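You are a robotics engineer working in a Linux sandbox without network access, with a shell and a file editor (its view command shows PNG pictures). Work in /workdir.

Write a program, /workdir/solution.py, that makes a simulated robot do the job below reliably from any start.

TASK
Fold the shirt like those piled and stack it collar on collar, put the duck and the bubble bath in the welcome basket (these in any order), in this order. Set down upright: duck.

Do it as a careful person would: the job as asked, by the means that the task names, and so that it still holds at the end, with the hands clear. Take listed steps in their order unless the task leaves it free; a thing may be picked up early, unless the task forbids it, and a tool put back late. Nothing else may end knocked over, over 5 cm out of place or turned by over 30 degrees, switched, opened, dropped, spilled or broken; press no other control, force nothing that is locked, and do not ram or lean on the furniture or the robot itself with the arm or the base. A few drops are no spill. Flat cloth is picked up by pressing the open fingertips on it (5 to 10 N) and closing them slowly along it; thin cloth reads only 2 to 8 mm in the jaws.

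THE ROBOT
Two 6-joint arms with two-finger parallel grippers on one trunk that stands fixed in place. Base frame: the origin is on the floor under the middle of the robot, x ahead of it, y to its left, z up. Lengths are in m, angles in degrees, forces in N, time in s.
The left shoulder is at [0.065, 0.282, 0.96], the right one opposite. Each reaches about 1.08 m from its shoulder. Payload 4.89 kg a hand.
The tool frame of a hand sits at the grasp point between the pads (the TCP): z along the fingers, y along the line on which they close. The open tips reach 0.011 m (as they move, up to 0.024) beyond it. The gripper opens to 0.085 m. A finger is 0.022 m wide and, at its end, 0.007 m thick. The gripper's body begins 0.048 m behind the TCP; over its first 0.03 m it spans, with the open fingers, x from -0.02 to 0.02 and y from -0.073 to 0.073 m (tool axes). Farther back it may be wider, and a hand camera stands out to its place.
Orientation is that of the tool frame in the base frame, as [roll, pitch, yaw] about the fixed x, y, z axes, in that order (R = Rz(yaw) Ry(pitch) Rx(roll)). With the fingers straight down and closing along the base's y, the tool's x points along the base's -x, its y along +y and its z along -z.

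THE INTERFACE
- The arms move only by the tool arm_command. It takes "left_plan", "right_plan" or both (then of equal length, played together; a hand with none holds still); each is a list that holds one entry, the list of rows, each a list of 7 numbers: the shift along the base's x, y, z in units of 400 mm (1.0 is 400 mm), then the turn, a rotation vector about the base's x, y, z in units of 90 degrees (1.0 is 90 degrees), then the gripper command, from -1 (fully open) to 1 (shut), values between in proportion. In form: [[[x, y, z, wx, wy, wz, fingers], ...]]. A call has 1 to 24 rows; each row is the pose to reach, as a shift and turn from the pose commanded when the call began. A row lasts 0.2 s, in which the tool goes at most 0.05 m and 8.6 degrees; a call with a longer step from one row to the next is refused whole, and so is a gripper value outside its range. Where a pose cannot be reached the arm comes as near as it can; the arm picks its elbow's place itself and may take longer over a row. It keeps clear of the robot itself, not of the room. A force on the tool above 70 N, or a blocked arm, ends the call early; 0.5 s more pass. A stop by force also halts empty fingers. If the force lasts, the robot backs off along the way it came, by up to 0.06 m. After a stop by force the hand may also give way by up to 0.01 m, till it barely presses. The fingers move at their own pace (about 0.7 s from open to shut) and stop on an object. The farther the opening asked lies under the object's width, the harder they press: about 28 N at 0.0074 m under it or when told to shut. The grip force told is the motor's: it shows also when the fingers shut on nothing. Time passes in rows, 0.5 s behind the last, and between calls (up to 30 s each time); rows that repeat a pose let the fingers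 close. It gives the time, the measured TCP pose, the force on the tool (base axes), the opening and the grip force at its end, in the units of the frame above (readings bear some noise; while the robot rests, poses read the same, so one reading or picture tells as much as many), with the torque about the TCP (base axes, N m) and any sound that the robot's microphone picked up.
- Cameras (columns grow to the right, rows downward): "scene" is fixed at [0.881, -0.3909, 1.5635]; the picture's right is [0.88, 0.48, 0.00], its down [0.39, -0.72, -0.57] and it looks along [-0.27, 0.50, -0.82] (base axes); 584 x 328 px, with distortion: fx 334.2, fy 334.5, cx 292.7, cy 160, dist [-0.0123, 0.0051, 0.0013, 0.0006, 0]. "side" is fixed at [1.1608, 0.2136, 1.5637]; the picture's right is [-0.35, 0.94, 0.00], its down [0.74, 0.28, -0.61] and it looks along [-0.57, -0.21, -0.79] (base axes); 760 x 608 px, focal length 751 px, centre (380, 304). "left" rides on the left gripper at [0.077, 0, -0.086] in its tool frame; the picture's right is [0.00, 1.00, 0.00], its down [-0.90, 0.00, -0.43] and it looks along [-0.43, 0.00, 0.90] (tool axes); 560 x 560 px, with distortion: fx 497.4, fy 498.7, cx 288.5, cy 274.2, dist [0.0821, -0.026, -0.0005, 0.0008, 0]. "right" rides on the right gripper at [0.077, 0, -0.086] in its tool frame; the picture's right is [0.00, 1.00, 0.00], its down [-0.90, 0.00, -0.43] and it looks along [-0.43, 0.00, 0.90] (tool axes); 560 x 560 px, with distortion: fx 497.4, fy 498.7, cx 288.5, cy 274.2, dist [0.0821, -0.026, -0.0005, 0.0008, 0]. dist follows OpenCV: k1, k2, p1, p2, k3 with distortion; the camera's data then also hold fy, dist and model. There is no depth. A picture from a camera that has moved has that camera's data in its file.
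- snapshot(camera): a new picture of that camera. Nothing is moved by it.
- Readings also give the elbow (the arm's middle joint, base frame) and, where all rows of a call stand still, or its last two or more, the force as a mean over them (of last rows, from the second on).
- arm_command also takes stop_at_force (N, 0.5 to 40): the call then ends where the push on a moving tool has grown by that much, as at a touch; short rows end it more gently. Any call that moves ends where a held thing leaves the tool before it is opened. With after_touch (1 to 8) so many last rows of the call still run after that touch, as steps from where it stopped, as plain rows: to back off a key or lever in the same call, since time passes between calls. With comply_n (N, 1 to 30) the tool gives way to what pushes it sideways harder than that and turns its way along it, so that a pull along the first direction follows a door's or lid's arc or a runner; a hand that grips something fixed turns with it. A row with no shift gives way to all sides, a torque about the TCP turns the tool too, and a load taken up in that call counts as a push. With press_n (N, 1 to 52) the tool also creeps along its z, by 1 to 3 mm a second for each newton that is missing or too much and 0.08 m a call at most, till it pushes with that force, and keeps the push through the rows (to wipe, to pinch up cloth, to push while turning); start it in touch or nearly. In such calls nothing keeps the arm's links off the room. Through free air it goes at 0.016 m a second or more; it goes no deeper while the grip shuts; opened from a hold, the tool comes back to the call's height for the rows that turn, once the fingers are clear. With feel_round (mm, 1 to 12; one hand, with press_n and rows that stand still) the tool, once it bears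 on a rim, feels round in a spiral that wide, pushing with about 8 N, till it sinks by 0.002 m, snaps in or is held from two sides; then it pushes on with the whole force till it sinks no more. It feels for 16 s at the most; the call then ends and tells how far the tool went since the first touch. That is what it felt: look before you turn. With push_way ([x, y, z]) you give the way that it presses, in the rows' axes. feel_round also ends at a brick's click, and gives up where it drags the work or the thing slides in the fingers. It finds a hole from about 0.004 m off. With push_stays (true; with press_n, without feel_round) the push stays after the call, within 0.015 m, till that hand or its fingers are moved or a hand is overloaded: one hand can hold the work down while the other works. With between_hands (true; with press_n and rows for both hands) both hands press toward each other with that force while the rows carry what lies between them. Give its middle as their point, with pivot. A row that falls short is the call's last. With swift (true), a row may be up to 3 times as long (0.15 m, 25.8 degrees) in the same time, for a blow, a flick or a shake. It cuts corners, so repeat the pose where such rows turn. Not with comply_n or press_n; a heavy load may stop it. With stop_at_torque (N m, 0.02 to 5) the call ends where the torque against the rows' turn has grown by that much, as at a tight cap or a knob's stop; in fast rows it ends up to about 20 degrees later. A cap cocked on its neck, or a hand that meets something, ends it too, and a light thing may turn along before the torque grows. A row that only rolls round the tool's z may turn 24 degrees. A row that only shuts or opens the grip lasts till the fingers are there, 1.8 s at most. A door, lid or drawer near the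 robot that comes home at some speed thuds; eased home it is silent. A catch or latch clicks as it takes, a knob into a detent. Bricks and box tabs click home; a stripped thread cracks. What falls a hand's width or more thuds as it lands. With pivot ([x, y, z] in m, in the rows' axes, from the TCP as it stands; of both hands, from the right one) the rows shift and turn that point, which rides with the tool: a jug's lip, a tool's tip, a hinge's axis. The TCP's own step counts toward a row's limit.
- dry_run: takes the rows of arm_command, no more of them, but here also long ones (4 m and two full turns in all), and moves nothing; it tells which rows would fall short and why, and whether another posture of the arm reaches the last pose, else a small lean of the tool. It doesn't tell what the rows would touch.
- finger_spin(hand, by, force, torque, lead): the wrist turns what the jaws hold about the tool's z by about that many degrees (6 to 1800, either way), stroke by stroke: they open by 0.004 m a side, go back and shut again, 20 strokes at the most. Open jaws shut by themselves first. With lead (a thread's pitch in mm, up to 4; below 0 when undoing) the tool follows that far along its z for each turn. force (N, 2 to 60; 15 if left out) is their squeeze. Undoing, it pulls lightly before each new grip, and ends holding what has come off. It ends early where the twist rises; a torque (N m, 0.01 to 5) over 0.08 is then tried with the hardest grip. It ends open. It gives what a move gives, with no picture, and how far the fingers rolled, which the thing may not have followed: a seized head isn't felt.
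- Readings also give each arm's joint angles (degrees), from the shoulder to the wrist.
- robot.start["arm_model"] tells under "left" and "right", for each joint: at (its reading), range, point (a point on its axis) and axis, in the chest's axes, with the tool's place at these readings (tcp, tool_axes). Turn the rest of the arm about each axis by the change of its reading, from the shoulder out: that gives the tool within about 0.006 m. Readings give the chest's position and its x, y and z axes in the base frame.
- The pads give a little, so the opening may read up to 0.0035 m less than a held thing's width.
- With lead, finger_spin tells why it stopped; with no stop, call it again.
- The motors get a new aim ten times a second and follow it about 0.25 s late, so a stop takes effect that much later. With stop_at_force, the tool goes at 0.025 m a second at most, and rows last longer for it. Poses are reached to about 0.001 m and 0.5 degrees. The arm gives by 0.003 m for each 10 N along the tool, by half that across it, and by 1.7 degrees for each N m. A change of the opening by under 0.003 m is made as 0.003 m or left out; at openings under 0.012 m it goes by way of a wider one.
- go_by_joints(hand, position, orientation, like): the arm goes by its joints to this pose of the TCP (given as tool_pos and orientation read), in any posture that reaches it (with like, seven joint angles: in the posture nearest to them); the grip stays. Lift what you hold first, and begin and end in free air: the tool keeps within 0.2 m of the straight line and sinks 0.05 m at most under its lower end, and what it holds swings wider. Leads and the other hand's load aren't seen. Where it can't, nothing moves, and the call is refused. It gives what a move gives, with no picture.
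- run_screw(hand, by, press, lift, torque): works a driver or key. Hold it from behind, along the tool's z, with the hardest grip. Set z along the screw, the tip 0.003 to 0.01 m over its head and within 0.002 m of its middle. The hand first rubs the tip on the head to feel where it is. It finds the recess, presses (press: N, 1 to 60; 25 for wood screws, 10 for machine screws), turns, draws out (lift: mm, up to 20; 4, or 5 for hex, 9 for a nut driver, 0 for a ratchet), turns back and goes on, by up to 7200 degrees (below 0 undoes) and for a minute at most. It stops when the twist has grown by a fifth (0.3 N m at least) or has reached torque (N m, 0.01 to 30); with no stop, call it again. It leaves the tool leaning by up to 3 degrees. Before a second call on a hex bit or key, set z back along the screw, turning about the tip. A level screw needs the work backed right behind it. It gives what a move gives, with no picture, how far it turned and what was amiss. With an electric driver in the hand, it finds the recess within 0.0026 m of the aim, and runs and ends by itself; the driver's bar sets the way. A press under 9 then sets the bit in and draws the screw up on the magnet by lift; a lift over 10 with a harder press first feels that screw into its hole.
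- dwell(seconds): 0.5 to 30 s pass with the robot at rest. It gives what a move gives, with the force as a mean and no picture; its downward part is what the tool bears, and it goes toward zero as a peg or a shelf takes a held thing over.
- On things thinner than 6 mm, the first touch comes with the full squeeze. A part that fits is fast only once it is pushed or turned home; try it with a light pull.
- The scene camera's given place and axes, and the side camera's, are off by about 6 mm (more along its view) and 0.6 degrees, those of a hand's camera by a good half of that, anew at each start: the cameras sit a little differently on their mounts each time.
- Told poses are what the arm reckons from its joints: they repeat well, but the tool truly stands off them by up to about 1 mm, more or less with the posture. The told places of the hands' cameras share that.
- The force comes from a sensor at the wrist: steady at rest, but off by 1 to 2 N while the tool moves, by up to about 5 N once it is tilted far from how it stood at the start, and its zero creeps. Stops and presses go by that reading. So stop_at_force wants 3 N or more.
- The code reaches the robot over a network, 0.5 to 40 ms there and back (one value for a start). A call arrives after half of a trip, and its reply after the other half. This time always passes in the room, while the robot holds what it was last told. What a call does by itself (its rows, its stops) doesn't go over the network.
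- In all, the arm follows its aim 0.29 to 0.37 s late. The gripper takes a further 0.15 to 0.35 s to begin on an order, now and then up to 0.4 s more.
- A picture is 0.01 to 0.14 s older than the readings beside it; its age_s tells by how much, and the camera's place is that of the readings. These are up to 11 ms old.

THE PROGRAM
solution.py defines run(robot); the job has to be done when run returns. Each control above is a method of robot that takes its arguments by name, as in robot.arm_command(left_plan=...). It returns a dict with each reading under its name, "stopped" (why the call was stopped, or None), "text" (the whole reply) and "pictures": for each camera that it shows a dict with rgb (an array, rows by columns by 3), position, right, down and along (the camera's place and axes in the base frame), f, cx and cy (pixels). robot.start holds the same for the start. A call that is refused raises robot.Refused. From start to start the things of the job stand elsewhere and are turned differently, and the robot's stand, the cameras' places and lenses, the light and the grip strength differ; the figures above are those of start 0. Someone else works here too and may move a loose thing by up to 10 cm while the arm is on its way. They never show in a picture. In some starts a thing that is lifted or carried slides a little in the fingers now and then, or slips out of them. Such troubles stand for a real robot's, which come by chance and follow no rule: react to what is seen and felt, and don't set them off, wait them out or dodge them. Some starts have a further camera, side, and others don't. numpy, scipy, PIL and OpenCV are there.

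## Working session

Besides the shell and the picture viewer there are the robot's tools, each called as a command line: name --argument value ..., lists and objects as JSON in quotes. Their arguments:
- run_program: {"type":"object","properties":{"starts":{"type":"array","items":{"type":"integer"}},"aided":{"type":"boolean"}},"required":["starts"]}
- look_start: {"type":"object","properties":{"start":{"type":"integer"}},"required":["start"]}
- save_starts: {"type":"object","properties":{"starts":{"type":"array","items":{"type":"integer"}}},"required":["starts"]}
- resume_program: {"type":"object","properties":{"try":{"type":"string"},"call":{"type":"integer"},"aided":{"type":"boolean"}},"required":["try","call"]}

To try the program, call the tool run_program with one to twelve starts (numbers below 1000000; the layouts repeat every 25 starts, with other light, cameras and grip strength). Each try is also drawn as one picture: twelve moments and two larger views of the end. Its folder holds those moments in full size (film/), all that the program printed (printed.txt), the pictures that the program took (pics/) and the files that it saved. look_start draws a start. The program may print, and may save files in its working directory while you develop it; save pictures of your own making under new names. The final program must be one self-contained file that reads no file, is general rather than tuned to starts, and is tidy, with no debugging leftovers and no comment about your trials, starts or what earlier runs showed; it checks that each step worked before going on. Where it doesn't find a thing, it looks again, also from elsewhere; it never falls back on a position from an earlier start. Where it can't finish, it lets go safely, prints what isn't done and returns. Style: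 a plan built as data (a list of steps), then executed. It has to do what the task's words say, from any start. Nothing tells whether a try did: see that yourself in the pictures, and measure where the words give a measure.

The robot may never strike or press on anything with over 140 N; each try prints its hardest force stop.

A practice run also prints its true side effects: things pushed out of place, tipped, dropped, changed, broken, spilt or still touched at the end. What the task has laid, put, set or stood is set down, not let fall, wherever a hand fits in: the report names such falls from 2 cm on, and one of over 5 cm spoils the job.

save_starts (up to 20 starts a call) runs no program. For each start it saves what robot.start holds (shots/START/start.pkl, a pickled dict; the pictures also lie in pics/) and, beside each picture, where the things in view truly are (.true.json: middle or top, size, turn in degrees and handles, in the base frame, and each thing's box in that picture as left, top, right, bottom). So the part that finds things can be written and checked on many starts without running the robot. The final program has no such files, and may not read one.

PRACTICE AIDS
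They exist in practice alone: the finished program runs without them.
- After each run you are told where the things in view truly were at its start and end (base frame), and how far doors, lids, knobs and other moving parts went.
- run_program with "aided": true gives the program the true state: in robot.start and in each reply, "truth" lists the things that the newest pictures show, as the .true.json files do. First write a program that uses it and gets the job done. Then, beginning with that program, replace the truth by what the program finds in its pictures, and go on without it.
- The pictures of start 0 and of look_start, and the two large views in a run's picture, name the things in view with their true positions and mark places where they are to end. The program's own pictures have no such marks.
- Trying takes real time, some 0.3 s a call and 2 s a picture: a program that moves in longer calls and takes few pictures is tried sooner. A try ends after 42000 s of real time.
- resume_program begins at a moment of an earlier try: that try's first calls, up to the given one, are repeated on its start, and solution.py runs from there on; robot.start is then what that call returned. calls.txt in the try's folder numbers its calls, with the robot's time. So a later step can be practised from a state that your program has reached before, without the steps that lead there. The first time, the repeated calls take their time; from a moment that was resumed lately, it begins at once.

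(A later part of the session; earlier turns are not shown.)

View /workdir/v/a.png

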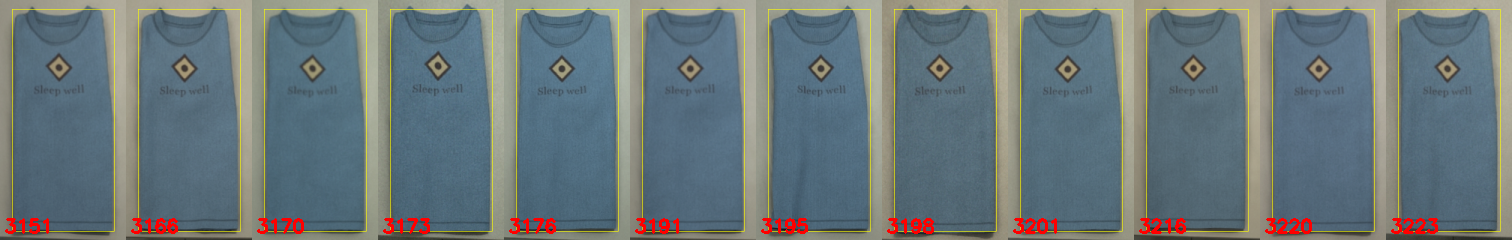

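```bash
cd /workdir && ls && wc -l src/*.py && cat src/1_base.py
```

```text
__pycache__
exp
keyed.txt
pics
q
runs
shots
solution.py
src
start0
tools
v
  189 src/1_base.py
  224 src/2_see.py
  176 src/3_shirt.py
  273 src/4_things.py
   52 src/9_dev.py
  914 total
"""Fold the shirt onto its pile, then put the duck and the bubble bath in the basket.

Both hands lay the sides of the shirt under its body. The left arm does not reach the pile, so the
pile is slid to where both arms reach, the shirt is folded in half onto it, and the stack is slid
back to its place. Lengths are in m, angles in degrees; heights are counted from the table top.
"""
from collections import namedtuple
from contextlib import contextmanager, suppress

import cv2
import numpy as np
from scipy.spatial.transform import Rotation

TABLE = 0.74
UP = np.array([0., 0., 1.])
HANDS = ('left', 'right')
OPEN = 0.085
CAMERA = np.array([0.077, 0., -0.086])  # in the tool frame

SHIRT_LENGTH = 0.39
PILE_HEIGHT, PILE_LENGTH, PILE_WIDTH = 0.04, 0.199, 0.18
BASKET_FLOOR, BASKET_RIM, BASKET_RADIUS = 0.007, 0.044, 0.105


class Failed(Exception):
    """A step did not work."""


# ---------------------------------------------------------------- geometry

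Pose = namedtuple('Pose', 'position rotation opening', defaults=(None, None))  # None: as it is


def unit(heading):
    return np.array([np.cos(np.radians(heading)), np.sin(np.radians(heading)), 0.])


def heading_of(vector):
    return np.degrees(np.arctan2(vector[1], vector[0]))


def wrapped(angle):
    return (angle + 180) % 360 - 180


def fingers_down(yaw=0.):
    """The hand points down, its camera looks toward the heading yaw, and it closes across that."""
    return Rotation.from_euler('xyz', [180, 0, 180 + yaw], degrees=True)


def lean(angle, heading):
    """The turn that swings downward fingertips toward a heading."""
    return Rotation.from_rotvec(np.radians(angle) * unit(heading - 90))


def camera_at(eye, rotation):
    return Pose(eye - rotation.apply(CAMERA), rotation, OPEN)


class Frame(namedtuple('Frame', 'x y yaw')):
    """A place and a heading on the table."""

    def point(self, along=0., left=0., up=0.):
        return np.array([self.x, self.y, TABLE + up]) + along * unit(self.yaw) + left * unit(self.yaw + 90)

    def local(self, points):
        return (points - self.point()) @ np.array([unit(self.yaw), unit(self.yaw + 90), UP]).T

    def moved(self, along=0., left=0., turn=0.):
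        return Frame(*self.point(along, left)[:2], self.yaw + turn)

    def distance(self, other):
        return np.hypot(self.x - other.x, self.y - other.y)

    def heading_to(self, other):
        return heading_of([other.x - self.x, other.y - self.y])


ARM_BASES = {'left': Frame(0.06, 0.42, 0.), 'right': Frame(0.06, -0.42, 0.)}


# ---------------------------------------------------------------- moving

class Arms:
    """Turns paths of poses into the rows of arm_command."""

    def __init__(self, robot):
        self.robot, self.reading, self.last_picture = robot, robot.start, None
        self.aim = {hand: self.measured(hand, OPEN) for hand in HANDS}

    def measured(self, hand, opening):
        rotation = Rotation.from_euler('xyz', self.reading[hand + '_orientation'], degrees=True)
        return Pose(np.array(self.reading[hand + '_tool_pos']), rotation, opening)

    def width(self, hand):
        return self.reading[hand + '_width']

    def squeezes(self, hand):
        return self.reading[hand + '_gripper_force'] > 4

    def picture(self, hand):
        self.last_picture = self.robot.snapshot(camera=hand)['pictures'][hand]
        return self.last_picture

    def move(self, *waypoints, stride=0.045, swing=8., slack=0.02, **options):
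        """Pass through waypoints, each {hand: Pose}. Tells whether a touch that was asked for ended it."""
        rows = self.rows_through(waypoints, stride, swing)
        for first in range(0, len(rows), 24):
            if self.play(rows[first:first + 24], slack, options):
                return True
        return False

    def rows_through(self, waypoints, stride, swing):
        rows, here = [], self.aim
        for waypoint in waypoints:
            there = {hand: Pose(*(old if new is None else new for old, new in zip(here[hand], pose)))
                     for hand, pose in waypoint.items()}
            shift = {hand: there[hand].position - here[hand].position for hand in there}
            turn = {hand: (there[hand].rotation * here[hand].rotation.inv()).as_rotvec() for hand in there}
            count = max(max(np.linalg.norm(shift[hand]) / stride, np.degrees(np.linalg.norm(turn[hand])) / swing)
                        for hand in there)
            for part in np.linspace(0, 1, int(count) + 2)[1:]:
                rows.append({hand: Pose(here[hand].position + part * shift[hand],
                                        Rotation.from_rotvec(part * turn[hand]) * here[hand].rotation,
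                                        (1 - part) * here[hand].opening + part * there[hand].opening)
                             for hand in there})
            here = there
        return rows

    def play(self, rows, slack, options):
        plans = {hand + '_plan': [[self.encode(hand, row[hand]) for row in rows]] for hand in rows[0]}
        empty = not any(self.squeezes(hand) for hand in rows[0])
        self.reading = self.robot.arm_command(**plans, **options)
        stopped, worst = self.reading['stopped'], 0.
        for hand, pose in rows[-1].items():
            actual = self.measured(hand, pose.opening)
            miss = np.linalg.norm(actual.position - pose.position)
            self.aim[hand] = actual if stopped or 'press_n' in options or miss > 0.006 else pose
            worst = max(worst, miss)
        if stopped and 'left the tool' in stopped and empty:  # open fingers came off what they pressed on
            return self.move(rows[-1], slack=slack, **options)
        if stopped and 'as was asked' not in stopped:
            raise Failed(stopped)
        if not stopped and worst > slack:
            raise Failed(f'a hand fell {worst:.3f} m short of its goal')
        return bool(stopped)

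    def encode(self, hand, pose):
        shift = (pose.position - self.aim[hand].position) / 0.4
        turn = (pose.rotation * self.aim[hand].rotation.inv()).as_rotvec() / (np.pi / 2)
        return [*map(float, shift), *map(float, turn), float(np.clip(1 - 2 * pose.opening / OPEN, -1, 1))]

    def grip(self, opening, *hands):
        self.move({hand: Pose(None, None, opening) for hand in hands})

    def rise(self, height, *hands):
        self.move({hand: Pose(self.aim[hand].position + height * UP) for hand in hands})

    def touch(self, hand, lowest, force=4):
        """Go gently toward a point; tells whether something was felt on the way."""
        return self.move({hand: Pose(lowest)}, stride=0.005, stop_at_force=force)

    def pinch(self, spots, span):
        """Gather cloth between the fingers at spots, {hand: Pose on the cloth}."""
        for _ in range(3):
            self.move({hand: Pose(spot.position + 0.04 * UP, spot.rotation, span) for hand, spot in spots.items()})
            for hand, spot in spots.items():
                self.touch(hand, spot.position)
            self.move(*({hand: Pose(None, None, opening) for hand in spots} for opening in (span, span, span / 2, 0.)),
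                      press_n=7, push_way=[0, 0, -1])
            if all(self.width(hand) > P['thin'] for hand in spots):
                return
            self.grip(span, *spots)
        raise Failed('the fingers did not catch the cloth')

    @contextmanager
    def holding_cloth(self, spots, span):
        """Pinch the cloth; if it is lost on the way, what is still held is laid back where it was taken."""
        self.pinch(spots, span)
        taken = self.aim.copy()
        try:
            yield
        except Failed:
            self.move(*({hand: pose._replace(position=pose.position + up * UP) for hand, pose in taken.items()}
                        for up in (0.03, 0.008)), stride=0.02, slack=0.05)
            self.grip(span + 0.02, *HANDS)
            self.rise(0.15, *HANDS)
            raise
```

```bash
cd /workdir && cat src/2_see.py
```

```text
# ---------------------------------------------------------------- seeing

def project(picture, points):
    """The pixels at which points of the base frame show."""
    local = (points - picture['position']) @ np.array([picture['right'], picture['down'], picture['along']]).T
    x, y = (local[..., axis] / np.maximum(local[..., 2], 1e-3) for axis in (0, 1))
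    k1, k2, p1, p2 = picture.get('dist', [0] * 5)[:4]
    r2 = np.minimum(x * x + y * y, 1.5)
    radial = 1 + k1 * r2 + k2 * r2 * r2
    u = x * radial + 2 * p2 * x * x + 2 * p1 * x * y + p2 * r2
    v = y * radial + 2 * p1 * y * y + 2 * p2 * x * y + p1 * r2
    return np.dstack([picture['f'] * u + picture['cx'], picture.get('fy', picture['f']) * v + picture['cy']])


def log_colours(picture):
    """Log red/green, log blue/green and log green of each pixel, relative to the bright table top."""
    logs = np.log(cv2.GaussianBlur(np.asarray(picture['rgb'], np.float32), (0, 0), 0.8) + 4)
    colours = np.dstack([logs[..., 0] - logs[..., 1], logs[..., 2] - logs[..., 1], logs[..., 1]])
    brightness = logs.sum(-1)
    return colours - np.median(colours[brightness >= np.percentile(brightness, 80)], axis=0)


class TopView:
    """A picture redrawn as a map of a level plane: rows run along a frame, columns to its left."""

    def __init__(self, picture, frame, reach, height, cell=0.001):
        self.frame, self.cell = frame, cell
        self.steps = cell * np.arange(-round(reach / cell), round(reach / cell) + 1)
        self.points = frame.point(self.steps[:, None, None], self.steps[None, :, None], height)
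        pixels = project(picture, self.points).astype(np.float32)
        self.seen = ((pixels > 1) & (pixels < np.array(np.shape(picture['rgb'])[1::-1]) - 2)).all(-1)
        colours = cv2.remap(log_colours(picture), pixels, None, cv2.INTER_LINEAR)
        self.red, self.blue, self.light = np.moveaxis(colours, -1, 0)

    def disc(self, diameter):
        return cv2.getStructuringElement(cv2.MORPH_ELLIPSE, (int(diameter / self.cell) | 1,) * 2)

    def cleaned(self, mask, gap, speck):
        """The mask with gaps closed and specks removed, each up to that size."""
        mask = cv2.morphologyEx((mask & self.seen & (self.light > -2.2)).astype(np.uint8),
                                cv2.MORPH_CLOSE, self.disc(gap))
        return cv2.morphologyEx(mask, cv2.MORPH_OPEN, self.disc(speck))

    def cloth(self):
        return self.cleaned((self.blue - self.red > 0.27) & (self.red < -0.05), 0.003, 0.005)

    def purple(self):
        return self.cleaned((self.red > 0.08) & (self.blue > 0.28), 0.005, 0.005)

    def yellow(self):
        return self.cleaned((self.blue + 2 * self.red < -0.7) & (self.red < 0.33) & (self.red > 0), 0.007, 0.009)

    def orange(self):
        return self.cleaned((self.red > 0.6) & (self.blue < 0), 0.001, 0.003)

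    def wicker(self):
        return self.cleaned((self.red - self.blue > 0.45) & (self.red > 0.1), 0.009, 0.005)

    def outline(self, mask, least_area):
        """The rim of the largest patch as (along, left) points; None if that is too small or cut off."""
        rims = cv2.findContours(mask, cv2.RETR_EXTERNAL, cv2.CHAIN_APPROX_NONE)[0]
        rim = max(rims, key=cv2.contourArea, default=None)
        if rim is None or cv2.contourArea(rim) * self.cell ** 2 < least_area:
            return None
        return self.steps[rim[:, 0, ::-1]]

    def shows_all(self, outline):
        cells = np.round((outline - self.steps[0]) / self.cell).astype(int)
        inner = cv2.erode(self.seen.astype(np.uint8), np.ones((5, 5)), borderValue=0)
        return inner[cells[:, 0], cells[:, 1]].mean() > 0.98


Rectangle = namedtuple('Rectangle', 'centre length width')
Shirt = namedtuple('Shirt', 'hem length width')  # hem: at its middle, heading for the collar


def fit_rectangle(frame, outline):
    """The box round an outline whose sides follow it most closely."""
    def box(turn):
        turned = outline @ np.array([unit(turn)[:2], unit(turn + 90)[:2]]).T
        low, high = turned.min(0), turned.max(0)
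        misfit = np.minimum(np.minimum(turned - low, high - turned).min(1), 0.02).mean()
        return misfit, Rectangle(frame.moved(turn=turn).moved(*(low + high) / 2), *(high - low))
    return min(map(box, np.arange(-44, 45, 0.5)))[1]


def see_shirt(picture, near, pile):
    """The shirt, whether open or with its sides folded. A pile that may lie against it is left out."""
    view = TopView(picture, near, 0.5, 0.002, cell=0.002)
    cloth = view.cloth()
    if pile:
        along, left, _ = pile.local(view.points).T
        cloth[(np.abs(along) < PILE_LENGTH / 2 + 0.004).T & (np.abs(left) < PILE_WIDTH / 2 + 0.004).T] = 0
    outline = view.outline(cv2.morphologyEx(cloth, cv2.MORPH_OPEN, np.ones((9, 9))), 0.035)
    if outline is None:
        return None
    body = fit_rectangle(near, outline[outline[:, 0] < outline[:, 0].min() + 0.15])
    hem = body.centre.moved(-body.length / 2)
    along, left, _ = hem.local(near.point(outline[:, :1], outline[:, 1:])).T
    return Shirt(hem, along[left > 0].max(), body.width) if 0.14 < body.width < 0.36 else None


def see_table_edge(picture, hem):
    """The x of the table's front edge: where the floor gives way to the bright top."""
    view = TopView(picture, Frame(hem.x, hem.y, 0.), 0.15, 0., cell=0.002)
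    rows = view.seen[:, 25:-25].all(1) & (view.steps < -0.012)
    if rows.sum() < 10:
        return None
    profile = np.median(view.light[rows, 25:-25], axis=1)
    rise = profile[4:] - profile[:-4]
    return hem.x + view.steps[rows][2 + rise.argmax()] if rise.max() > 0.15 else None


def see_folded(picture, near, reach, height):
    """The rectangle of folded cloth that lies wholly in view."""
    view = TopView(picture, near, reach, height)
    patches = cv2.connectedComponents(view.cleaned(view.cloth() > 0, 0.001, 0.015))[1]
    middle = patches[np.ix_(*[np.abs(view.steps) < 0.06] * 2)]
    if not middle.any():
        return None
    outline = view.outline((patches == np.bincount(middle[middle > 0]).argmax()).astype(np.uint8), 0.02)
    return fit_rectangle(near, outline) if outline is not None and view.shows_all(outline) else None


def see_basket(picture, near):
    """The middle of the basket: wicker lies just inside its rim and none just outside."""
    view = TopView(picture, near, 0.36, BASKET_RIM, cell=0.002)
    offsets = view.steps[np.abs(view.steps) < BASKET_RADIUS + 0.02]
    beyond = np.hypot(*np.meshgrid(offsets, offsets)) - BASKET_RADIUS
    ring = (-np.sign(beyond) * (np.abs(beyond) < 0.016)).astype(np.float32)
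    score = cv2.filter2D(view.wicker().astype(np.float32), -1, ring / (ring > 0).sum())
    if score.max() < 0.5:
        return None
    return near.moved(*view.steps[list(np.unravel_index(score.argmax(), score.shape))])


def ellipsoid(centre, radii):
    latitudes = np.radians(np.arange(-90, 91, 22.5))
    return np.array([np.cos(a) * unit(b) + np.sin(a) * UP for a in latitudes for b in range(0, 360, 20)]) * radii + centre


def drum(radius, low, high):
    return np.array([radius * unit(angle) + z * UP for z in (low, high) for angle in range(0, 360, 20)])


# A way in which a thing can rest: how far it is tipped and toward which of its own headings, the
# heights of its origin and of the grip, and the yaws of the hand from its own that suit, the best first.
Rest = namedtuple('Rest', 'tilt toward height grip_height grip_turns')
# parts: convex point sets, each with the index of its colour (None: not looked for).
Thing = namedtuple('Thing', 'name colours parts rests height')

DUCK = Thing(
    'duck', (TopView.yellow, TopView.orange),
    [(0, ellipsoid([0, 0, 0], [0.027, 0.022, 0.016])), (0, ellipsoid([0.011, 0, 0.024], [0.0135] * 3)),
     (0, ellipsoid([-0.025, 0, 0.009], [0.006] * 3)), (1, ellipsoid([0.026, 0, 0.022], [0.006, 0.006, 0.004]))],
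    [Rest(0, 0, 0.016, 0.031, (0, 180, 15, -165, -15, 165, 90, -90)),
     *(Rest(tilt, toward, height, 0.03, range(toward, toward + 360, 45))
       for tilt, toward, height in ((112, 100, 0.021), (112, -100, 0.021), (65, 75, 0.022), (65, -75, 0.022), (147, 180, 0.027)))],
    height=0.054)
BOTTLE = Thing(
    'bubble bath', (TopView.purple,),
    [(0, drum(0.0165, -0.046, -0.034)), (None, drum(0.0168, -0.034, 0.003)), (0, drum(0.0165, 0.003, 0.021)),
     (0, drum(0.0105, 0.021, 0.046))],
    [Rest(0, 0, 0.046, 0.06, sorted(range(-120, 121, 15), key=abs)), Rest(90, 0, 0.017, 0.028, (0, 180))],
    height=0.092)
TOILETRIES = (DUCK, BOTTLE)


class Sighting(namedtuple('Sighting', 'thing frame rest floor')):
    """Where and how a thing rests; floor is the height of what it rests on."""

    def origin(self):
        return self.frame.point(up=self.floor + self.rest.height)

    def parts(self):
        rotation = Rotation.from_euler('z', self.frame.yaw, degrees=True) * lean(-self.rest.tilt, self.rest.toward)
        return [(colour, self.origin() + rotation.apply(points)) for colour, points in self.thing.parts]

    def points(self):
        return np.vstack([points for _, points in self.parts()])

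    def drawing(self, eye, cell):
        """How it shows in a top view through its origin: a mask for each of its colours."""
        half, origin = round(0.07 / cell), self.origin()
        canvas = np.full((2 * half + 1,) * 2, 255, np.uint8)
        for colour, points in sorted(self.parts(), key=lambda part: -np.linalg.norm(part[1].mean(0) - eye)):
            flat = eye + (points - eye) * (origin[2] - eye[2]) / (points[:, 2:] - eye[2]) - origin
            hull = cv2.convexHull(np.int32(16 * (flat[:, 1::-1] / cell + half)))
            cv2.fillConvexPoly(canvas, hull, 255 if colour is None else colour, shift=4)
        return [np.float32(canvas == colour) for colour in range(len(self.thing.colours))]


def see_patch(picture, thing, near, reach):
    """The middle of the largest patch of a thing's main colour."""
    view = TopView(picture, Frame(near.x, near.y, 0.), reach, 0.6 * thing.height, cell=0.002)
    outline = view.outline(thing.colours[0](view), 0.0005)
    return None if outline is None else view.frame.moved(*outline.mean(0))


def matches(picture, guess, yaws):
    """For each yaw: how well a guess can be made to cover the colours seen (up to 1), and the shift that does it."""
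    view = TopView(picture, guess.frame, 0.115, guess.floor + guess.rest.height)
    seen = [np.float32(colour(view)) for colour in guess.thing.colours]
    for yaw in yaws:
        drawn = guess._replace(frame=guess.frame.moved(turn=yaw)).drawing(np.array(picture['position']), view.cell)
        shared = sum(weight * cv2.matchTemplate(a, b, cv2.TM_CCORR) for weight, a, b in zip((1, 2), seen, drawn))
        areas = sum(weight * (a.sum() + b.sum()) for weight, a, b in zip((1, 2), seen, drawn))
        cells = np.array(np.unravel_index(shared.argmax(), shared.shape)) - len(shared) // 2
        yield 2 * shared.max() / areas, *cells * view.cell


def see_thing(pictures, thing, patch, basket, rests):
    """The sighting that suits all pictures best. It takes two sides to tell a standing duck from a lying one."""
    floor = BASKET_FLOOR if patch.distance(basket) < BASKET_RADIUS else 0.
    best_score, best = 0.45, None
    for rest in rests:
        yaws = [0] if thing is BOTTLE and not rest.tilt else range(0, 360, 10)
        fits = np.mean([list(matches(picture, Sighting(thing, patch, rest, floor), yaws)) for picture in pictures], axis=0)
        LOG('fit', r=[thing.name[0], rest.tilt, round(float(fits[:, 0].max()), 3)], n=len(pictures))
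        for yaw, (score, *shift) in zip(yaws, fits):
            if score > best_score:
                best_score, best = score, Sighting(thing, patch.moved(*shift, turn=yaw), rest, floor)
    return best
```

```bash
cd /workdir && cat src/3_shirt.py src/9_dev.py; cat keyed.txt | head -30
```

```text
# ---------------------------------------------------------------- the job

class Job:
    """What all steps share: the arms, and what has been seen so far."""

    def __init__(self, robot):
        self.arms = Arms(robot)
        self.hem = self.edge = self.lane = self.station = self.pile = self.home = self.basket = None
        self.sightings, self.grips = [], []

    def look(self, hand, pose, see, what):
        """What see finds in a picture from that pose, or else from places round it."""
        for offset in ([0, 0, 0], [-0.03, 0.03, 0.04], [-0.06, 0.14, 0.06], [-0.06, -0.04, 0.06], [0.04, 0.05, 0.02]):
            self.arms.move({hand: pose._replace(position=pose.position + offset)}, slack=0.1)
            found = see(self.arms.picture(hand))
            if found is not None:
                return found
        raise Failed(f'{what} is nowhere to be seen')

    def withdraw(self, *hands):
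        self.arms.move({hand: RESTING[hand] for hand in hands})

    def let_go(self):
        """Lower what is held till it rests, open the fingers and take the hands away."""
        arms = self.arms
        holding = [hand for hand in HANDS if arms.squeezes(hand)]
        if holding:
            drop = min(arms.aim[hand].position[2] for hand in holding) - TABLE - 0.02
            arms.move({hand: Pose(arms.aim[hand].position - drop * UP) for hand in holding},
                      stride=0.01, slack=1., stop_at_force=4)
            arms.grip(0.07, *holding)
        low = [hand for hand in HANDS if arms.aim[hand].position[2] < TABLE + 0.2]
        if low:
            arms.move({hand: Pose(np.append(arms.aim[hand].position[:2], TABLE + 0.2)) for hand in low}, slack=1.)


RESTING = {'left': Pose(np.array([0.5, 0.3, 1.08]), fingers_down(), OPEN),
           'right': Pose(np.array([0.5, -0.25, 1.08]), fingers_down(), OPEN)}


# ---------------------------------------------------------------- the shirt

def look_at_shirt(job, hem):
    job.withdraw('left')
    for _ in range(2):
        pose = Pose(np.array([0.6, hem.y, TABLE + 0.46]), lean(5, 0) * fingers_down(), OPEN)
        shirt = job.look('right', pose, lambda picture: see_shirt(picture, hem.moved(0.2), job.pile), 'the shirt')
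        hem = shirt.hem
    LOG('shirt', shirt=shirt)
    return shirt


def find_shirt(job):
    """Also settles where the shirt, folded to a strip, and the pile will lie side by side in reach of both arms."""
    hem = job.hem = look_at_shirt(job, Frame(0.65, -0.235, 0.)).hem
    job.edge = job.look('right', job.arms.aim['right'], lambda picture: see_table_edge(picture, hem), "the table's edge")
    farther = job.edge - 0.6
    job.lane = Frame(hem.x - 0.01 - 0.5 * max(farther, 0), max(hem.y + 0.045, -0.228 + 0.4 * (hem.y + 0.34)), 0.)
    yaw = np.interp(job.lane.y - farther, [-0.275, -0.13], [33, 10])
    half_across = (PILE_LENGTH * unit(yaw)[1] + PILE_WIDTH * unit(yaw)[0]) / 2
    job.station = Frame(job.edge + 0.067, job.lane.y - PILE_WIDTH / 2 - 0.007 - half_across, yaw)


def fold_sides(job):
    """Lift the shirt by its left fold line and lay it down to and fro, so that both sides end under it."""
    arms, lane = job.arms, job.lane
    shirt = look_at_shirt(job, job.hem)
    hem, fold_line = shirt.hem, min(P['offL'], shirt.width / 2 - 0.01)
    shoulder = P['along'] - max(ARM_BASES['right'].distance(hem.moved(P['along'], 0.09)) - 1.036, 0)
    pleats = max(SHIRT_LENGTH - 0.01 - shirt.length, 0)

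    def hands(frame, left, up, roll=0., back=0., short=0., raised=0.):
        turned = fingers_down(frame.yaw)
        return {'left': Pose(frame.point(0.025 - back, left, up), lean(roll, frame.yaw - 90) * lean(20, frame.yaw) * turned),
                'right': Pose(frame.point(shoulder - short - back, left, up + raised), lean(P['pitch'], frame.yaw) * turned)}

    spots = hands(hem, fold_line, 0.005)
    spots['right'] = hands(hem, fold_line - P['dR'], 0.005, short=pleats)['right']
    for hand in ('right', 'left'):
        arms.move({hand: Pose(spots[hand].position + [-0.01, 0, 0.17], spots[hand].rotation, 0.025)})
    with arms.holding_cloth(spots, P['span']):
        between = Frame(lane.x, (hem.y + lane.y) / 2, lane.yaw)
        shoulder += P['ten']
        arms.move(hands(between, 0.08, 0.18, 10), hands(lane, 0.05, 0.335, 20, back=0.03), stride=0.03)
        arms.move(hands(lane, -0.12, P['hT'], 20, raised=P['raised']), hands(lane, -0.02, 0.125, 20),
                  hands(lane, P['land'], 0.033, 20), stride=0.025)
    arms.grip(0.03, *HANDS)
    arms.move(hands(lane, P['land'] + 0.025, 0.08, 20, back=0.01), stride=0.02)
    arms.move(hands(lane, 0.11, 0.2, 20, back=0.05))
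    job.withdraw('left')
    strip = job.look('right', Pose(lane.point(0.04, 0., 0.41), fingers_down(), OPEN),
                     lambda picture: see_folded(picture, lane.moved(0.2), 0.27, 0.008), 'the half-folded shirt')
    TRUTH(job, 'strip', strip)
    job.hem = strip.centre.moved(-strip.length / 2)
    if abs(strip.width - PILE_WIDTH) > 0.025 or strip.length < SHIRT_LENGTH - 0.03:
        raise Failed('the sides did not fold under')


def look_at_pile(job, near, height):
    """The outline of the pile, seen by a hand that leans so that its arm keeps off the wall beyond."""
    for _ in range(3):
        pose = camera_at(Frame(near.x - 0.08, near.y + 0.08, 0.).point(up=0.4),
                         lean(15, -90) * lean(-8, 0) * fingers_down())
        pile = job.look('right', pose, lambda picture: see_folded(picture, near, 0.24, height), 'the pile')
        if pile.centre.distance(near) < 0.04:
            break
        near = pile.centre
    TRUTH(job, 'pile' if height < 0.045 else 'stack', pile)
    return pile


def slide_pile(job, goal, height, distance, angle):
    """Press the open fingertips on the pile and slide it till it is within a distance and an angle of its goal."""
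    arms = job.arms
    press = dict(press_n=P['press'], push_way=[0, 0, -1])

    def hand(frame, up):
        return {'right': Pose(frame.point(up=up), lean(25, frame.yaw - 90) * fingers_down(frame.yaw + 90), OPEN)}

    def arrived():
        return job.pile.distance(goal) < distance and abs(job.pile.yaw - goal.yaw) < angle

    for _ in range(3):
        if arrived():
            return
        arms.move(hand(job.pile, height + 0.1), hand(job.pile, height + 0.035))
        if not arms.touch('right', job.pile.point(up=height - 0.025), force=3):
            raise Failed('the pile was not felt')
        arms.move(*[{'right': Pose(None)}] * 8, **press)
        arms.move(hand(goal, arms.aim['right'].position[2] - TABLE), stride=P['ss'], swing=min(8, 200 * P['ss']), slack=0.04, **press)
        job.pile = goal
        arms.rise(0.08, 'right')
        job.pile = look_at_pile(job, goal, height - 0.01).centre
    if not arrived():
        raise Failed('the pile does not slide into place')


def fetch_pile(job):
    job.pile = look_at_pile(job, job.pile or Frame(job.edge + 0.19, job.lane.y - 0.38, 0.), PILE_HEIGHT - 0.01).centre
    job.home = job.home or job.pile
    slide_pile(job, job.station, PILE_HEIGHT, distance=0.009, angle=3.1)


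def fold_onto_pile(job):
    """Lift the strip by its middle, so that it hangs folded, and lay it on the pile, collar end first."""
    arms, pile = job.arms, job.pile.moved(0., P['dl'])
    middle = job.hem.moved(P['m'])

    def hands(frame, along, up, pitch=0., part=1., spread=P['spread']):
        sides, rolls = {'left': P['gL'] + spread, 'right': -P['gR'] - spread}, {'left': P['roll'] + part * (P['roll2'] - P['roll']), 'right': P['r0'] + (P['rr'] - P['r0']) * part}
        yaws = {'left': 90, 'right': P['cam']}
        return {hand: Pose(frame.point(along, sides[hand], up),
                           lean(pitch, frame.yaw) * lean(rolls[hand], frame.yaw - 90) * fingers_down(frame.yaw + yaws[hand]))
                for hand in HANDS}

    low = PILE_HEIGHT + P['eh']
    arc = [hands(pile, 0.095 - (0.095 - P['end']) * np.sin(angle), low + (0.21 - low) * np.cos(angle), P['ep'] * angle / (np.pi / 2))
           for angle in np.linspace(0, np.pi / 2, 5)]
    arms.move(hands(middle, -0.06, 0.2, part=0, spread=0.04), hands(middle, -0.01, 0.12, part=0))
    with arms.holding_cloth(hands(middle, 0., 0.01, part=0, spread=0.), P['w']):
        LOG('w', w=[arms.width(hand) for hand in HANDS])
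        arms.move(hands(middle, 0., 0.12, part=0.5), hands(middle, -0.02, 0.26), hands(pile, 0.105, 0.26), *arc)
    LOG('f', f=[arms.reading[hand + '_ft_force'] for hand in HANDS])
    arms.grip(0.035, *HANDS)
    arms.move(hands(pile, P['end'] - 0.027, low + 0.04, 30, spread=0.01), hands(pile, -0.11, 0.22, 25, spread=0.01), stride=0.03)
    job.withdraw('left')
    stack = look_at_pile(job, pile, PILE_HEIGHT + 0.015)
    if stack.length > PILE_LENGTH + 0.04 or stack.width > PILE_WIDTH + 0.04:
        raise Failed('the shirt does not lie square on the pile')


def return_pile(job):
    slide_pile(job, job.home, PILE_HEIGHT + 0.02, distance=0.025, angle=15)
    job.withdraw('right')

import json, os, glob
P = dict(along=0.355, pitch=38, offL=0.086, land=0.08, hT=0.2, span=0.03, thin=0.0015, ten=0.004, m=0.192, gL=0.054, gR=0.047, r0=0, cam=90, dR=0.005, raised=0.008, roll=36, roll2=50, rr=0, w=0.05, spread=0.002,
         end=-0.089, eh=0.035, dl=0.002, ep=35, ss=0.02, press=8, steps=7, drop=None, only=None, spill=[])
def LOG(tag, **k):
    if DEV: open('log.jsonl', 'a').write(json.dumps(dict(tag=tag, **k), default=lambda v: np.asarray(v).tolist()) + '\n')
DEV = False
def TRUTH(job, tag, R):
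    if not DEV: return
    r = job.arms.robot.snapshot(camera='right'); T = r.get('truth', []); p = r['pictures']['right']
    slabs = sorted([t for t in T if t['name'].startswith('folded')], key=lambda t: -t['centre'][2])
    LOG(tag, seen=[*R.centre, R.length, R.width], slabs=[[*t['centre'][:2], t['yaw'] + 90] for t in slabs], shirt=[t for t in T if t['name'] == 'blue sleep shirt'])
    if tag == 'pile': return
    F, reach, h, box = (R.centre, 0.21, 0.01, (0.195, 0.09)) if tag == 'strip' else (getattr(job, 'F', R.centre), 0.14, 0.055, (0.0995, 0.09))
    if tag == 'stack' and slabs: F = Frame(*slabs[0]['centre'][:2], slabs[0]['yaw'] + 90)
    st = np.linspace(reach, -reach, 400); im = cv2.remap(np.asarray(p['rgb']), project(p, F.point(st[:, None, None], st[None, :, None], h)).astype(np.float32), None, 1)
    im = np.clip(im * (170 / np.percentile(im, 90)), 0, 255).astype(np.uint8)[:, :, ::-1].copy(); a, l = (int(200 * b / reach) for b in box)
    cv2.rectangle(im, (200 - l, 200 - a), (200 + l, 200 + a), (0, 255, 255), 1); cv2.imwrite(f'dev_{tag}{len(glob.glob(f"dev_{tag}*"))}.png', im)
_play, _pinch = Arms.play, Arms.pinch
ST = dict(pinches=0, rows=0)
def pinch(self, spots, span):
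    _pinch(self, spots, span); ST['pinches'] += 1; ST['rows'] = 0
def play(self, rows, slack, options):
    try:
        d = P['drop']
        if d and ST['pinches'] == d[0] and ST['rows'] + len(rows) >= d[2]:
            P['drop'] = None; k = d[2] - ST['rows']; rows = [dict(r) for r in rows[:k]]
            for r in rows[-2:]: r[d[1]] = r[d[1]]._replace(opening=0.03)
            _play(self, rows, slack, options); self.grip(0., d[1]); raise Failed('test drop')
        ST['rows'] += len(rows)
        return _play(self, rows, slack, options)
    finally:
        R = self.reading
        LOG('c', t=R.get('time_s'), n=len(rows), o=list(options), st=R.get('stopped'), **{h[0]: [*R[h + '_tool_pos'], *R[h + '_ft_force'], R[h + '_width']] for h in rows[0]})
Arms.play, Arms.pinch = play, pinch
_grasp = grasp
def grasp(job, hand, pose, width):
    _grasp(job, hand, pose, width); arms = job.arms
    if P['spill'] and P['spill'][0][0] == ('d' if width > 0.04 else 'b'):
        _, bearing, dist, up, yaw, pitch, roll = P['spill'].pop(0); F = Frame(job.basket.x, job.basket.y, bearing).moved(dist)._replace(yaw=yaw)
        p = holding(F, 0.19, pitch); p = p._replace(rotation=lean(roll, yaw + 90) * p.rotation)
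        arms.rise(0.13, hand); arms.move({hand: p}, slack=0.2); arms.move({hand: Pose(np.append(arms.aim[hand].position[:2], TABLE + up))}, slack=0.2, stride=0.005, stop_at_force=4); arms.grip(0.075, hand); arms.move({hand: Pose(arms.aim[hand].position + [-0.02, 0, 0.1])}, slack=0.2)
        r = arms.robot.snapshot(camera='scene'); LOG('spilt', t=[(t['name'], t['centre']) for t in r.get('truth', []) if t['name'] in ('duck', 'bubble bath')])
        raise Failed('test spill')
_run = run
def run(robot):
    global DEV
    DEV = True
    v = eval(open('/workdir/keyed.txt').read()).get(int(os.getcwd().split('start')[-1]), {})
    P.update(v); LOG('P', v=v); del PLAN[P['steps']:]
    if P['only']: PLAN[:] = [PLAN[i] for i in P['only']]
    _run(robot)
{3151: {'only': [0, 2, 3, 4, 5], 'ss': 0.04, 'offL': 0.083, 'hT': 0.19}, 3176: {'only': [0, 2, 3, 4, 5], 'press': 13, 'offL': 0.082, 'hT': 0.195}, 3201: {'only': [0, 2, 3, 4, 5], 'ss': 0.04, 'press': 13, 'offL': 0.083, 'hT': 0.19}, 3170: {'only': [0, 2, 3, 4, 5], 'ss': 0.04, 'offL': 0.082, 'hT': 0.195}, 3195: {'only': [0, 2, 3, 4, 5], 'press': 13, 'offL': 0.083, 'hT': 0.19}, 3220: {'only': [0, 2, 3, 4, 5], 'ss': 0.04, 'press': 13, 'offL': 0.082, 'hT': 0.195}, 3173: {'only': [0, 2, 3, 4, 5], 'ss': 0.04, 'offL': 0.083, 'hT': 0.19}, 3198: {'only': [0, 2, 3, 4, 5], 'press': 13, 'offL': 0.082, 'hT': 0.195}, 3223: {'only': [0, 2, 3, 4, 5], 'ss': 0.04, 'press': 13, 'offL': 0.083, 'hT': 0.19}, 3166: {'only': [0, 2, 3, 4, 5], 'ss': 0.04, 'offL': 0.082, 'hT': 0.195}, 3191: {'only': [0, 2, 3, 4, 5], 'press': 13, 'offL': 0.083, 'hT': 0.19}, 3216: {'only': [0, 2, 3, 4, 5], 'ss': 0.04, 'press': 13, 'offL': 0.082, 'hT': 0.195}}
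```

```bash
cd /workdir && cat src/4_things.py
```

```text
# ---------------------------------------------------------------- the duck and the bubble bath

LOW = 0.02  # how far over the table things are carried


def holding(place, up, pitch=15.):
    return Pose(place.point(up=up), lean(pitch, place.yaw) * fingers_down(place.yaw))


def facing(place, hand, turns):
    return [Frame(place.x, place.y, ARM_BASES[hand].heading_to(place) + turn) for turn in turns]


def hand_for(place):
    left, right = (ARM_BASES[hand].distance(place) for hand in HANDS)
    return 'right' if left > max(right, 0.87) else 'left'


def survey(job):
    """Find the basket, the duck and the bubble bath, which are to the left of the shirt; see each thing from two sides."""
    near = Frame(job.edge + 0.2, job.basket.y - 0.04 if job.basket else job.hem.y + 0.36, 0.)
    overview = Pose(near.point(-0.145, 0., 0.41), fingers_down(), OPEN)
    job.basket = job.look('left', overview, lambda picture: see_basket(picture, near), 'the basket')

    def find(thing, pose, place, reach):
        return job.look('left', pose, lambda picture: see_patch(picture, thing, place, reach), 'the ' + thing.name)

    job.sightings = []
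    for thing, patch in [(thing, find(thing, overview, near, 0.4)) for thing in TOILETRIES]:
        pictures = []
        for side in facing(patch, 'left', (35, -35)):
            patch = find(thing, holding(side, 0.2), patch, 0.15)
            pictures.append(job.arms.last_picture)
        seen = see_thing(pictures, thing, patch, job.basket, thing.rests)
        if seen is None:
            raise Failed(f'the {thing.name} cannot be made out')
        job.sightings.append(seen)
    LOG('survey', s=[(np.round(s.frame, 3).tolist(), s.rest.tilt, s.floor) for s in job.sightings])


def width_in_jaws(seen, grip):
    return np.ptp(grip.local(seen.points())[:, 1])


def hand_outline(opening):
    """Points round the fingers, the body and the camera, in the tool frame."""
    fingers = [[x, side * (opening / 2 + out), z] for x in (-0.013, 0.013) for side in (-1, 1)
               for out, z in ((0.007, 0.02), (0.015, -0.015), (0.024, -0.03), (0.03, -0.05))]
    return np.array([*fingers, *drum(0.0375, -0.078, -0.1), [0.066, 0, -0.1], [0.1, 0, -0.1]])


def clearance(job, thing, points):
    """How far points stay from the basket's wall and from the other thing, all taken as upright tubes."""
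    tubes = [(job.basket.point(), BASKET_RADIUS - 0.02, BASKET_RADIUS, TABLE + BASKET_RIM + 0.01)]
    for _, part in (part for other in job.sightings if other.thing is not thing for part in other.parts()):
        tubes.append((part.mean(0), -1., np.hypot(*(part - part.mean(0)).T[:2]).max(), part[:, 2].max()))
    gaps = []
    for centre, inner, outer, top in tubes:
        distance = np.hypot(*(points - centre).T[:2])
        gaps.append(np.max([distance - outer, inner - distance, points[:, 2] - top], axis=0).min())
    return min(gaps)


def room_for_hand(job, seen, grip, place, floor):
    """The clearance of the open hand at a place; more than 0.02 gains nothing."""
    pose = holding(place, floor + seen.rest.grip_height)
    outline = hand_outline(width_in_jaws(seen, grip) + 0.02)
    return min(0.02, clearance(job, seen.thing, pose.position + pose.rotation.apply(outline)))


def room(job, seen, grip, place, floor):
    """The clearance of the hand and of the thing that it has brought to a place."""
    brought = seen._replace(frame=place.moved(turn=seen.frame.yaw - grip.yaw), floor=floor)
    return min(room_for_hand(job, seen, grip, place, floor), clearance(job, seen.thing, brought.points()) + 0.003)


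def best_place(hand, places, rooms):
    """Of places with a yaw for the hand, the one with the most room that suits the arm."""
    askew = np.abs([wrapped(place.yaw - ARM_BASES[hand].heading_to(place)) for place in places])
    limit = [105 if ARM_BASES[hand].distance(place) < 0.9 else 61 for place in places]
    return places[np.argmax(rooms - np.linspace(0, 0.004, len(places)) - 0.00002 * askew - (askew > limit))]


def best_grip(job, seen):
    """The grip on a thing, and the room that it has. Narrow grips are preferred, and those not yet tried."""
    grips = [seen.frame.moved(turn=turn) for turn in seen.rest.grip_turns]
    rooms = [room_for_hand(job, seen, grip, grip, seen.floor) for grip in grips]
    flaws = [(0.2 if seen.rest.tilt else 1.) * width_in_jaws(seen, grip)
             + 0.01 * sum(grip.distance(tried) < 0.015 and abs(wrapped(grip.yaw - tried.yaw)) < 20 for tried in job.grips)
             for grip in grips]
    grip = best_place(hand_for(seen.frame), grips, np.subtract(rooms, flaws))
    return grip, rooms[grips.index(grip)]


def look_closely(job, hand, seen, grip):
    """Hover over a thing and see it anew. The grip is centred on it, unless it has been moved."""
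    job.grips.append(grip)
    job.arms.move({hand: holding(grip, 0.19)._replace(opening=0.07)}, slack=0.06)
    now = see_thing([job.arms.picture(hand)], seen.thing, seen.frame._replace(yaw=0.), job.basket, [seen.rest])
    if now is None or now.frame.distance(seen.frame) > 0.02:
        raise Failed(f'the {seen.thing.name} is no longer there')
    grip = now.frame._replace(yaw=grip.yaw)
    across = grip.local(now.points())[:, 1]
    return grip.moved(0., (across.min() + across.max()) / 2)


def grasp(job, hand, pose, width):
    arms, wide = job.arms, min(width + 0.022, OPEN)
    arms.move({hand: Pose(pose.position + 0.06 * UP, pose.rotation, wide)})
    if arms.touch(hand, pose.position) and arms.aim[hand].position[2] > pose.position[2] + 0.008:
        raise Failed('something is under the fingers')
    arms.grip(0.8 * width, hand)
    if not arms.squeezes(hand):
        arms.grip(0.5 * width, hand)
    if not arms.squeezes(hand) or arms.width(hand) > 1.12 * width:
        arms.grip(wide, hand)
        raise Failed('the grasp missed')


def set_down(job, hand, pose):
    """Lower what is held till it rests, and leave it there. Tells False, still holding it, if something is in the way."""
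    arms = job.arms
    arms.touch(hand, pose.position - 0.01 * UP, force=3)
    if not arms.squeezes(hand):
        raise Failed('it slipped out of the fingers')
    if arms.aim[hand].position[2] > pose.position[2] + 0.02:
        return False
    arms.grip(min(arms.width(hand) + 0.018, OPEN), hand)
    arms.rise(0.12, hand)
    return True


def low_way(job, hand, seen, grip, place):
    """Poses that keep a thing just over the table, and lift it no sooner and no higher than it takes."""
    outward = ARM_BASES[hand].heading_to(place)
    ends = [(end.x, end.y, outward + wrapped(end.yaw - outward)) for end in (grip, place)]
    stops = [Frame(*stop) for stop in np.linspace(*ends, 21)]
    lifts = [next((lift for lift in (LOW, 0.08) if room(job, seen, grip, stop, lift) > 0.015), 0.12) for stop in stops]
    rise = max(next((index for index, lift in enumerate(lifts) if lift > LOW), 0) - 1, 0)
    course = [(0, LOW), (rise // 2, LOW), (rise, LOW), (rise, max(lifts)), (10 + rise // 2, max(lifts)), (20, max(lifts))]
    return [{hand: holding(stops[index], seen.rest.grip_height + lift)} for index, lift in dict.fromkeys(course)]


def carry(job, seen, places, floor=0.):
    """Take a thing as it rests to the best of some places, or back again if that turns out to be blocked."""
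    hand, height = hand_for(seen.frame), seen.rest.grip_height
    if hand == 'right':
        job.withdraw('left')
    grip = look_closely(job, hand, seen, best_grip(job, seen)[0])
    place = best_place(hand, places, [room(job, seen, grip, place, floor) for place in places])
    way = low_way(job, hand, seen, grip, place)
    grasp(job, hand, holding(grip, seen.floor + height), width_in_jaws(seen, grip))
    job.arms.move(*way, stride=0.035, slack=0.06)
    if not set_down(job, hand, holding(place, floor + height)):
        job.arms.move(*reversed(way), stride=0.035, slack=0.06)
        set_down(job, hand, holding(grip, seen.floor + height))
        raise Failed('its place is not free')


def nudge(job, seen):
    """Push the bottle that lies against the basket lengthwise, till the fingers fit round it."""
    arms = job.arms
    course = min(seen.frame, seen.frame.moved(turn=180), key=lambda frame: abs(wrapped(frame.yaw + 110)))
    yaw = best_place('left', [course.moved(turn=turn) for turn in (90, -90)], np.zeros(2)).yaw
    start, end = (course.moved(along)._replace(yaw=yaw) for along in (-0.07, 0.04))
    arms.move({'left': holding(start, 0.19)._replace(opening=0.)}, {'left': holding(start, 0.1)}, slack=0.06)
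    if arms.touch('left', start.point(up=0.032)) or arms.touch('left', end.point(up=0.032), force=10):
        raise Failed('something is in the way')
    arms.rise(0.12, 'left')


def stand_up(job, seen):
    """Take a lying thing with the hand leaning over its head, and swing the hand over to the other side."""
    lying = seen.frame.moved(turn=seen.rest.toward)
    head = 1 if wrapped(lying.yaw - ARM_BASES['left'].heading_to(lying)) > 0 else -1
    pitch, offset = 45 * head, seen.rest.grip_height - seen.rest.height
    grip = look_closely(job, 'left', seen, lying.moved(turn=90 - 90 * head)).moved(head * offset)
    grasp(job, 'left', holding(grip, seen.rest.grip_height, -pitch), width_in_jaws(seen, grip))
    job.arms.move({'left': holding(grip, 0.09, -pitch)}, {'left': holding(grip, 0.09, pitch)})
    if not set_down(job, 'left', holding(grip, seen.thing.rests[0].height + offset, pitch)):
        raise Failed('it did not turn with the hand')


def keep_at(job, pending, handle):
    """Look, handle one of the things that are pending, and look again, till none is left."""
    for _ in range(9):
        survey(job)
        sightings = [seen for seen in job.sightings if pending(seen)]
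        if not sightings:
            return
        seen = max(sightings, key=lambda each: min(best_grip(job, each)[1], 0.012) - bool(each.rest.tilt))
        try:
            if seen.thing is BOTTLE and seen.rest.tilt and best_grip(job, seen)[1] < 0:
                nudge(job, seen)
            else:
                handle(seen)
        except Failed as trouble:
            print(f'Another go at the {seen.thing.name}: {trouble}.')
            job.let_go()
        job.withdraw('right')
    raise Failed(f'the {seen.thing.name} is not in its place')


def make_room(job):
    """Set what stands where the shirt and the hands will pass aside, in front of the basket."""
    clear = job.lane.y + 0.215

    def set_aside(seen):
        spots = [Frame(job.edge + inward, y, 0.)
                 for y in np.linspace(clear + 0.045, job.basket.y + 0.09, 7) for inward in (0.07, 0.05, 0.09)]
        hand = hand_for(seen.frame)
        carry(job, seen, [place for spot in spots if ARM_BASES[hand].distance(spot) < 0.9
                          for place in facing(spot, hand, range(-90, 91, 30))])

    keep_at(job, lambda seen: seen.points()[:, 1].min() < clear, set_aside)


def fill_basket(job):
    """The low duck goes to the near side, the tall bottle beyond it; what lies on its side is stood up first."""
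    def put_in(seen):
        free = Frame(job.edge + 0.095, max(job.basket.y - 0.2, -0.075), 0.)
        hand, outward = hand_for(seen.frame), ARM_BASES['left'].heading_to(job.basket)
        if hand == 'left' and not seen.rest.tilt:
            side, radius = (210, 0.03) if seen.thing is DUCK else (50, 0.044)
            spots = [Frame(job.basket.x, job.basket.y, outward + side + turn).moved(radius)
                     for turn in (0, 30, -30, 60, -60, 90, -90, 120, -120, 180)]
            carry(job, seen, [place for spot in spots for place in facing(spot, hand, range(-60, 61, 15))], BASKET_FLOOR)
        elif seen.rest.tilt and seen.frame.distance(free) < 0.04:
            stand_up(job, seen)
        else:
            turn = best_grip(job, seen)[0].yaw - seen.frame.yaw - seen.rest.toward
            carry(job, seen, facing(free, 'left', (turn + 90, turn - 90)))

    keep_at(job, lambda seen: not seen.floor or (seen.thing is DUCK and seen.rest.tilt), put_in)
    job.withdraw(*HANDS)


# ---------------------------------------------------------------- the plan

# again_from: the action at which the work is taken up again if the step fails.
Step = namedtuple('Step', 'name action again_from')
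PLAN = [
    Step('find the shirt', find_shirt, find_shirt),
    Step('make room beside the shirt', make_room, make_room),
    Step('fold the sides of the shirt under', fold_sides, fold_sides),
    Step('slide the pile within reach of both hands', fetch_pile, fetch_pile),
    Step('fold the shirt onto the pile, collar on collar', fold_onto_pile, fold_sides),
    Step('slide the stack back to its place', return_pile, return_pile),
    Step('stand the duck and the bubble bath in the basket', fill_basket, fill_basket),
]
RETRIES = 4


def run(robot):
    job, number, setbacks = Job(robot), 0, 0
    while number < len(PLAN):
        step = PLAN[number]
        try:
            step.action(job)
            number += 1
        except (Failed, robot.Refused) as trouble:
            print(f'Could not {step.name}: {trouble}.')
            with suppress(Failed, robot.Refused):
                job.let_go()
                job.withdraw(*HANDS)
            setbacks += 1
            if setbacks > RETRIES:
                print('Not done: ' + '; '.join(step.name for step in PLAN[number:]) + '.')
                return
            number = [each.action for each in PLAN].index(step.again_from)
    print('The shirt is on its pile; the duck and the bubble bath stand in the basket.')
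```

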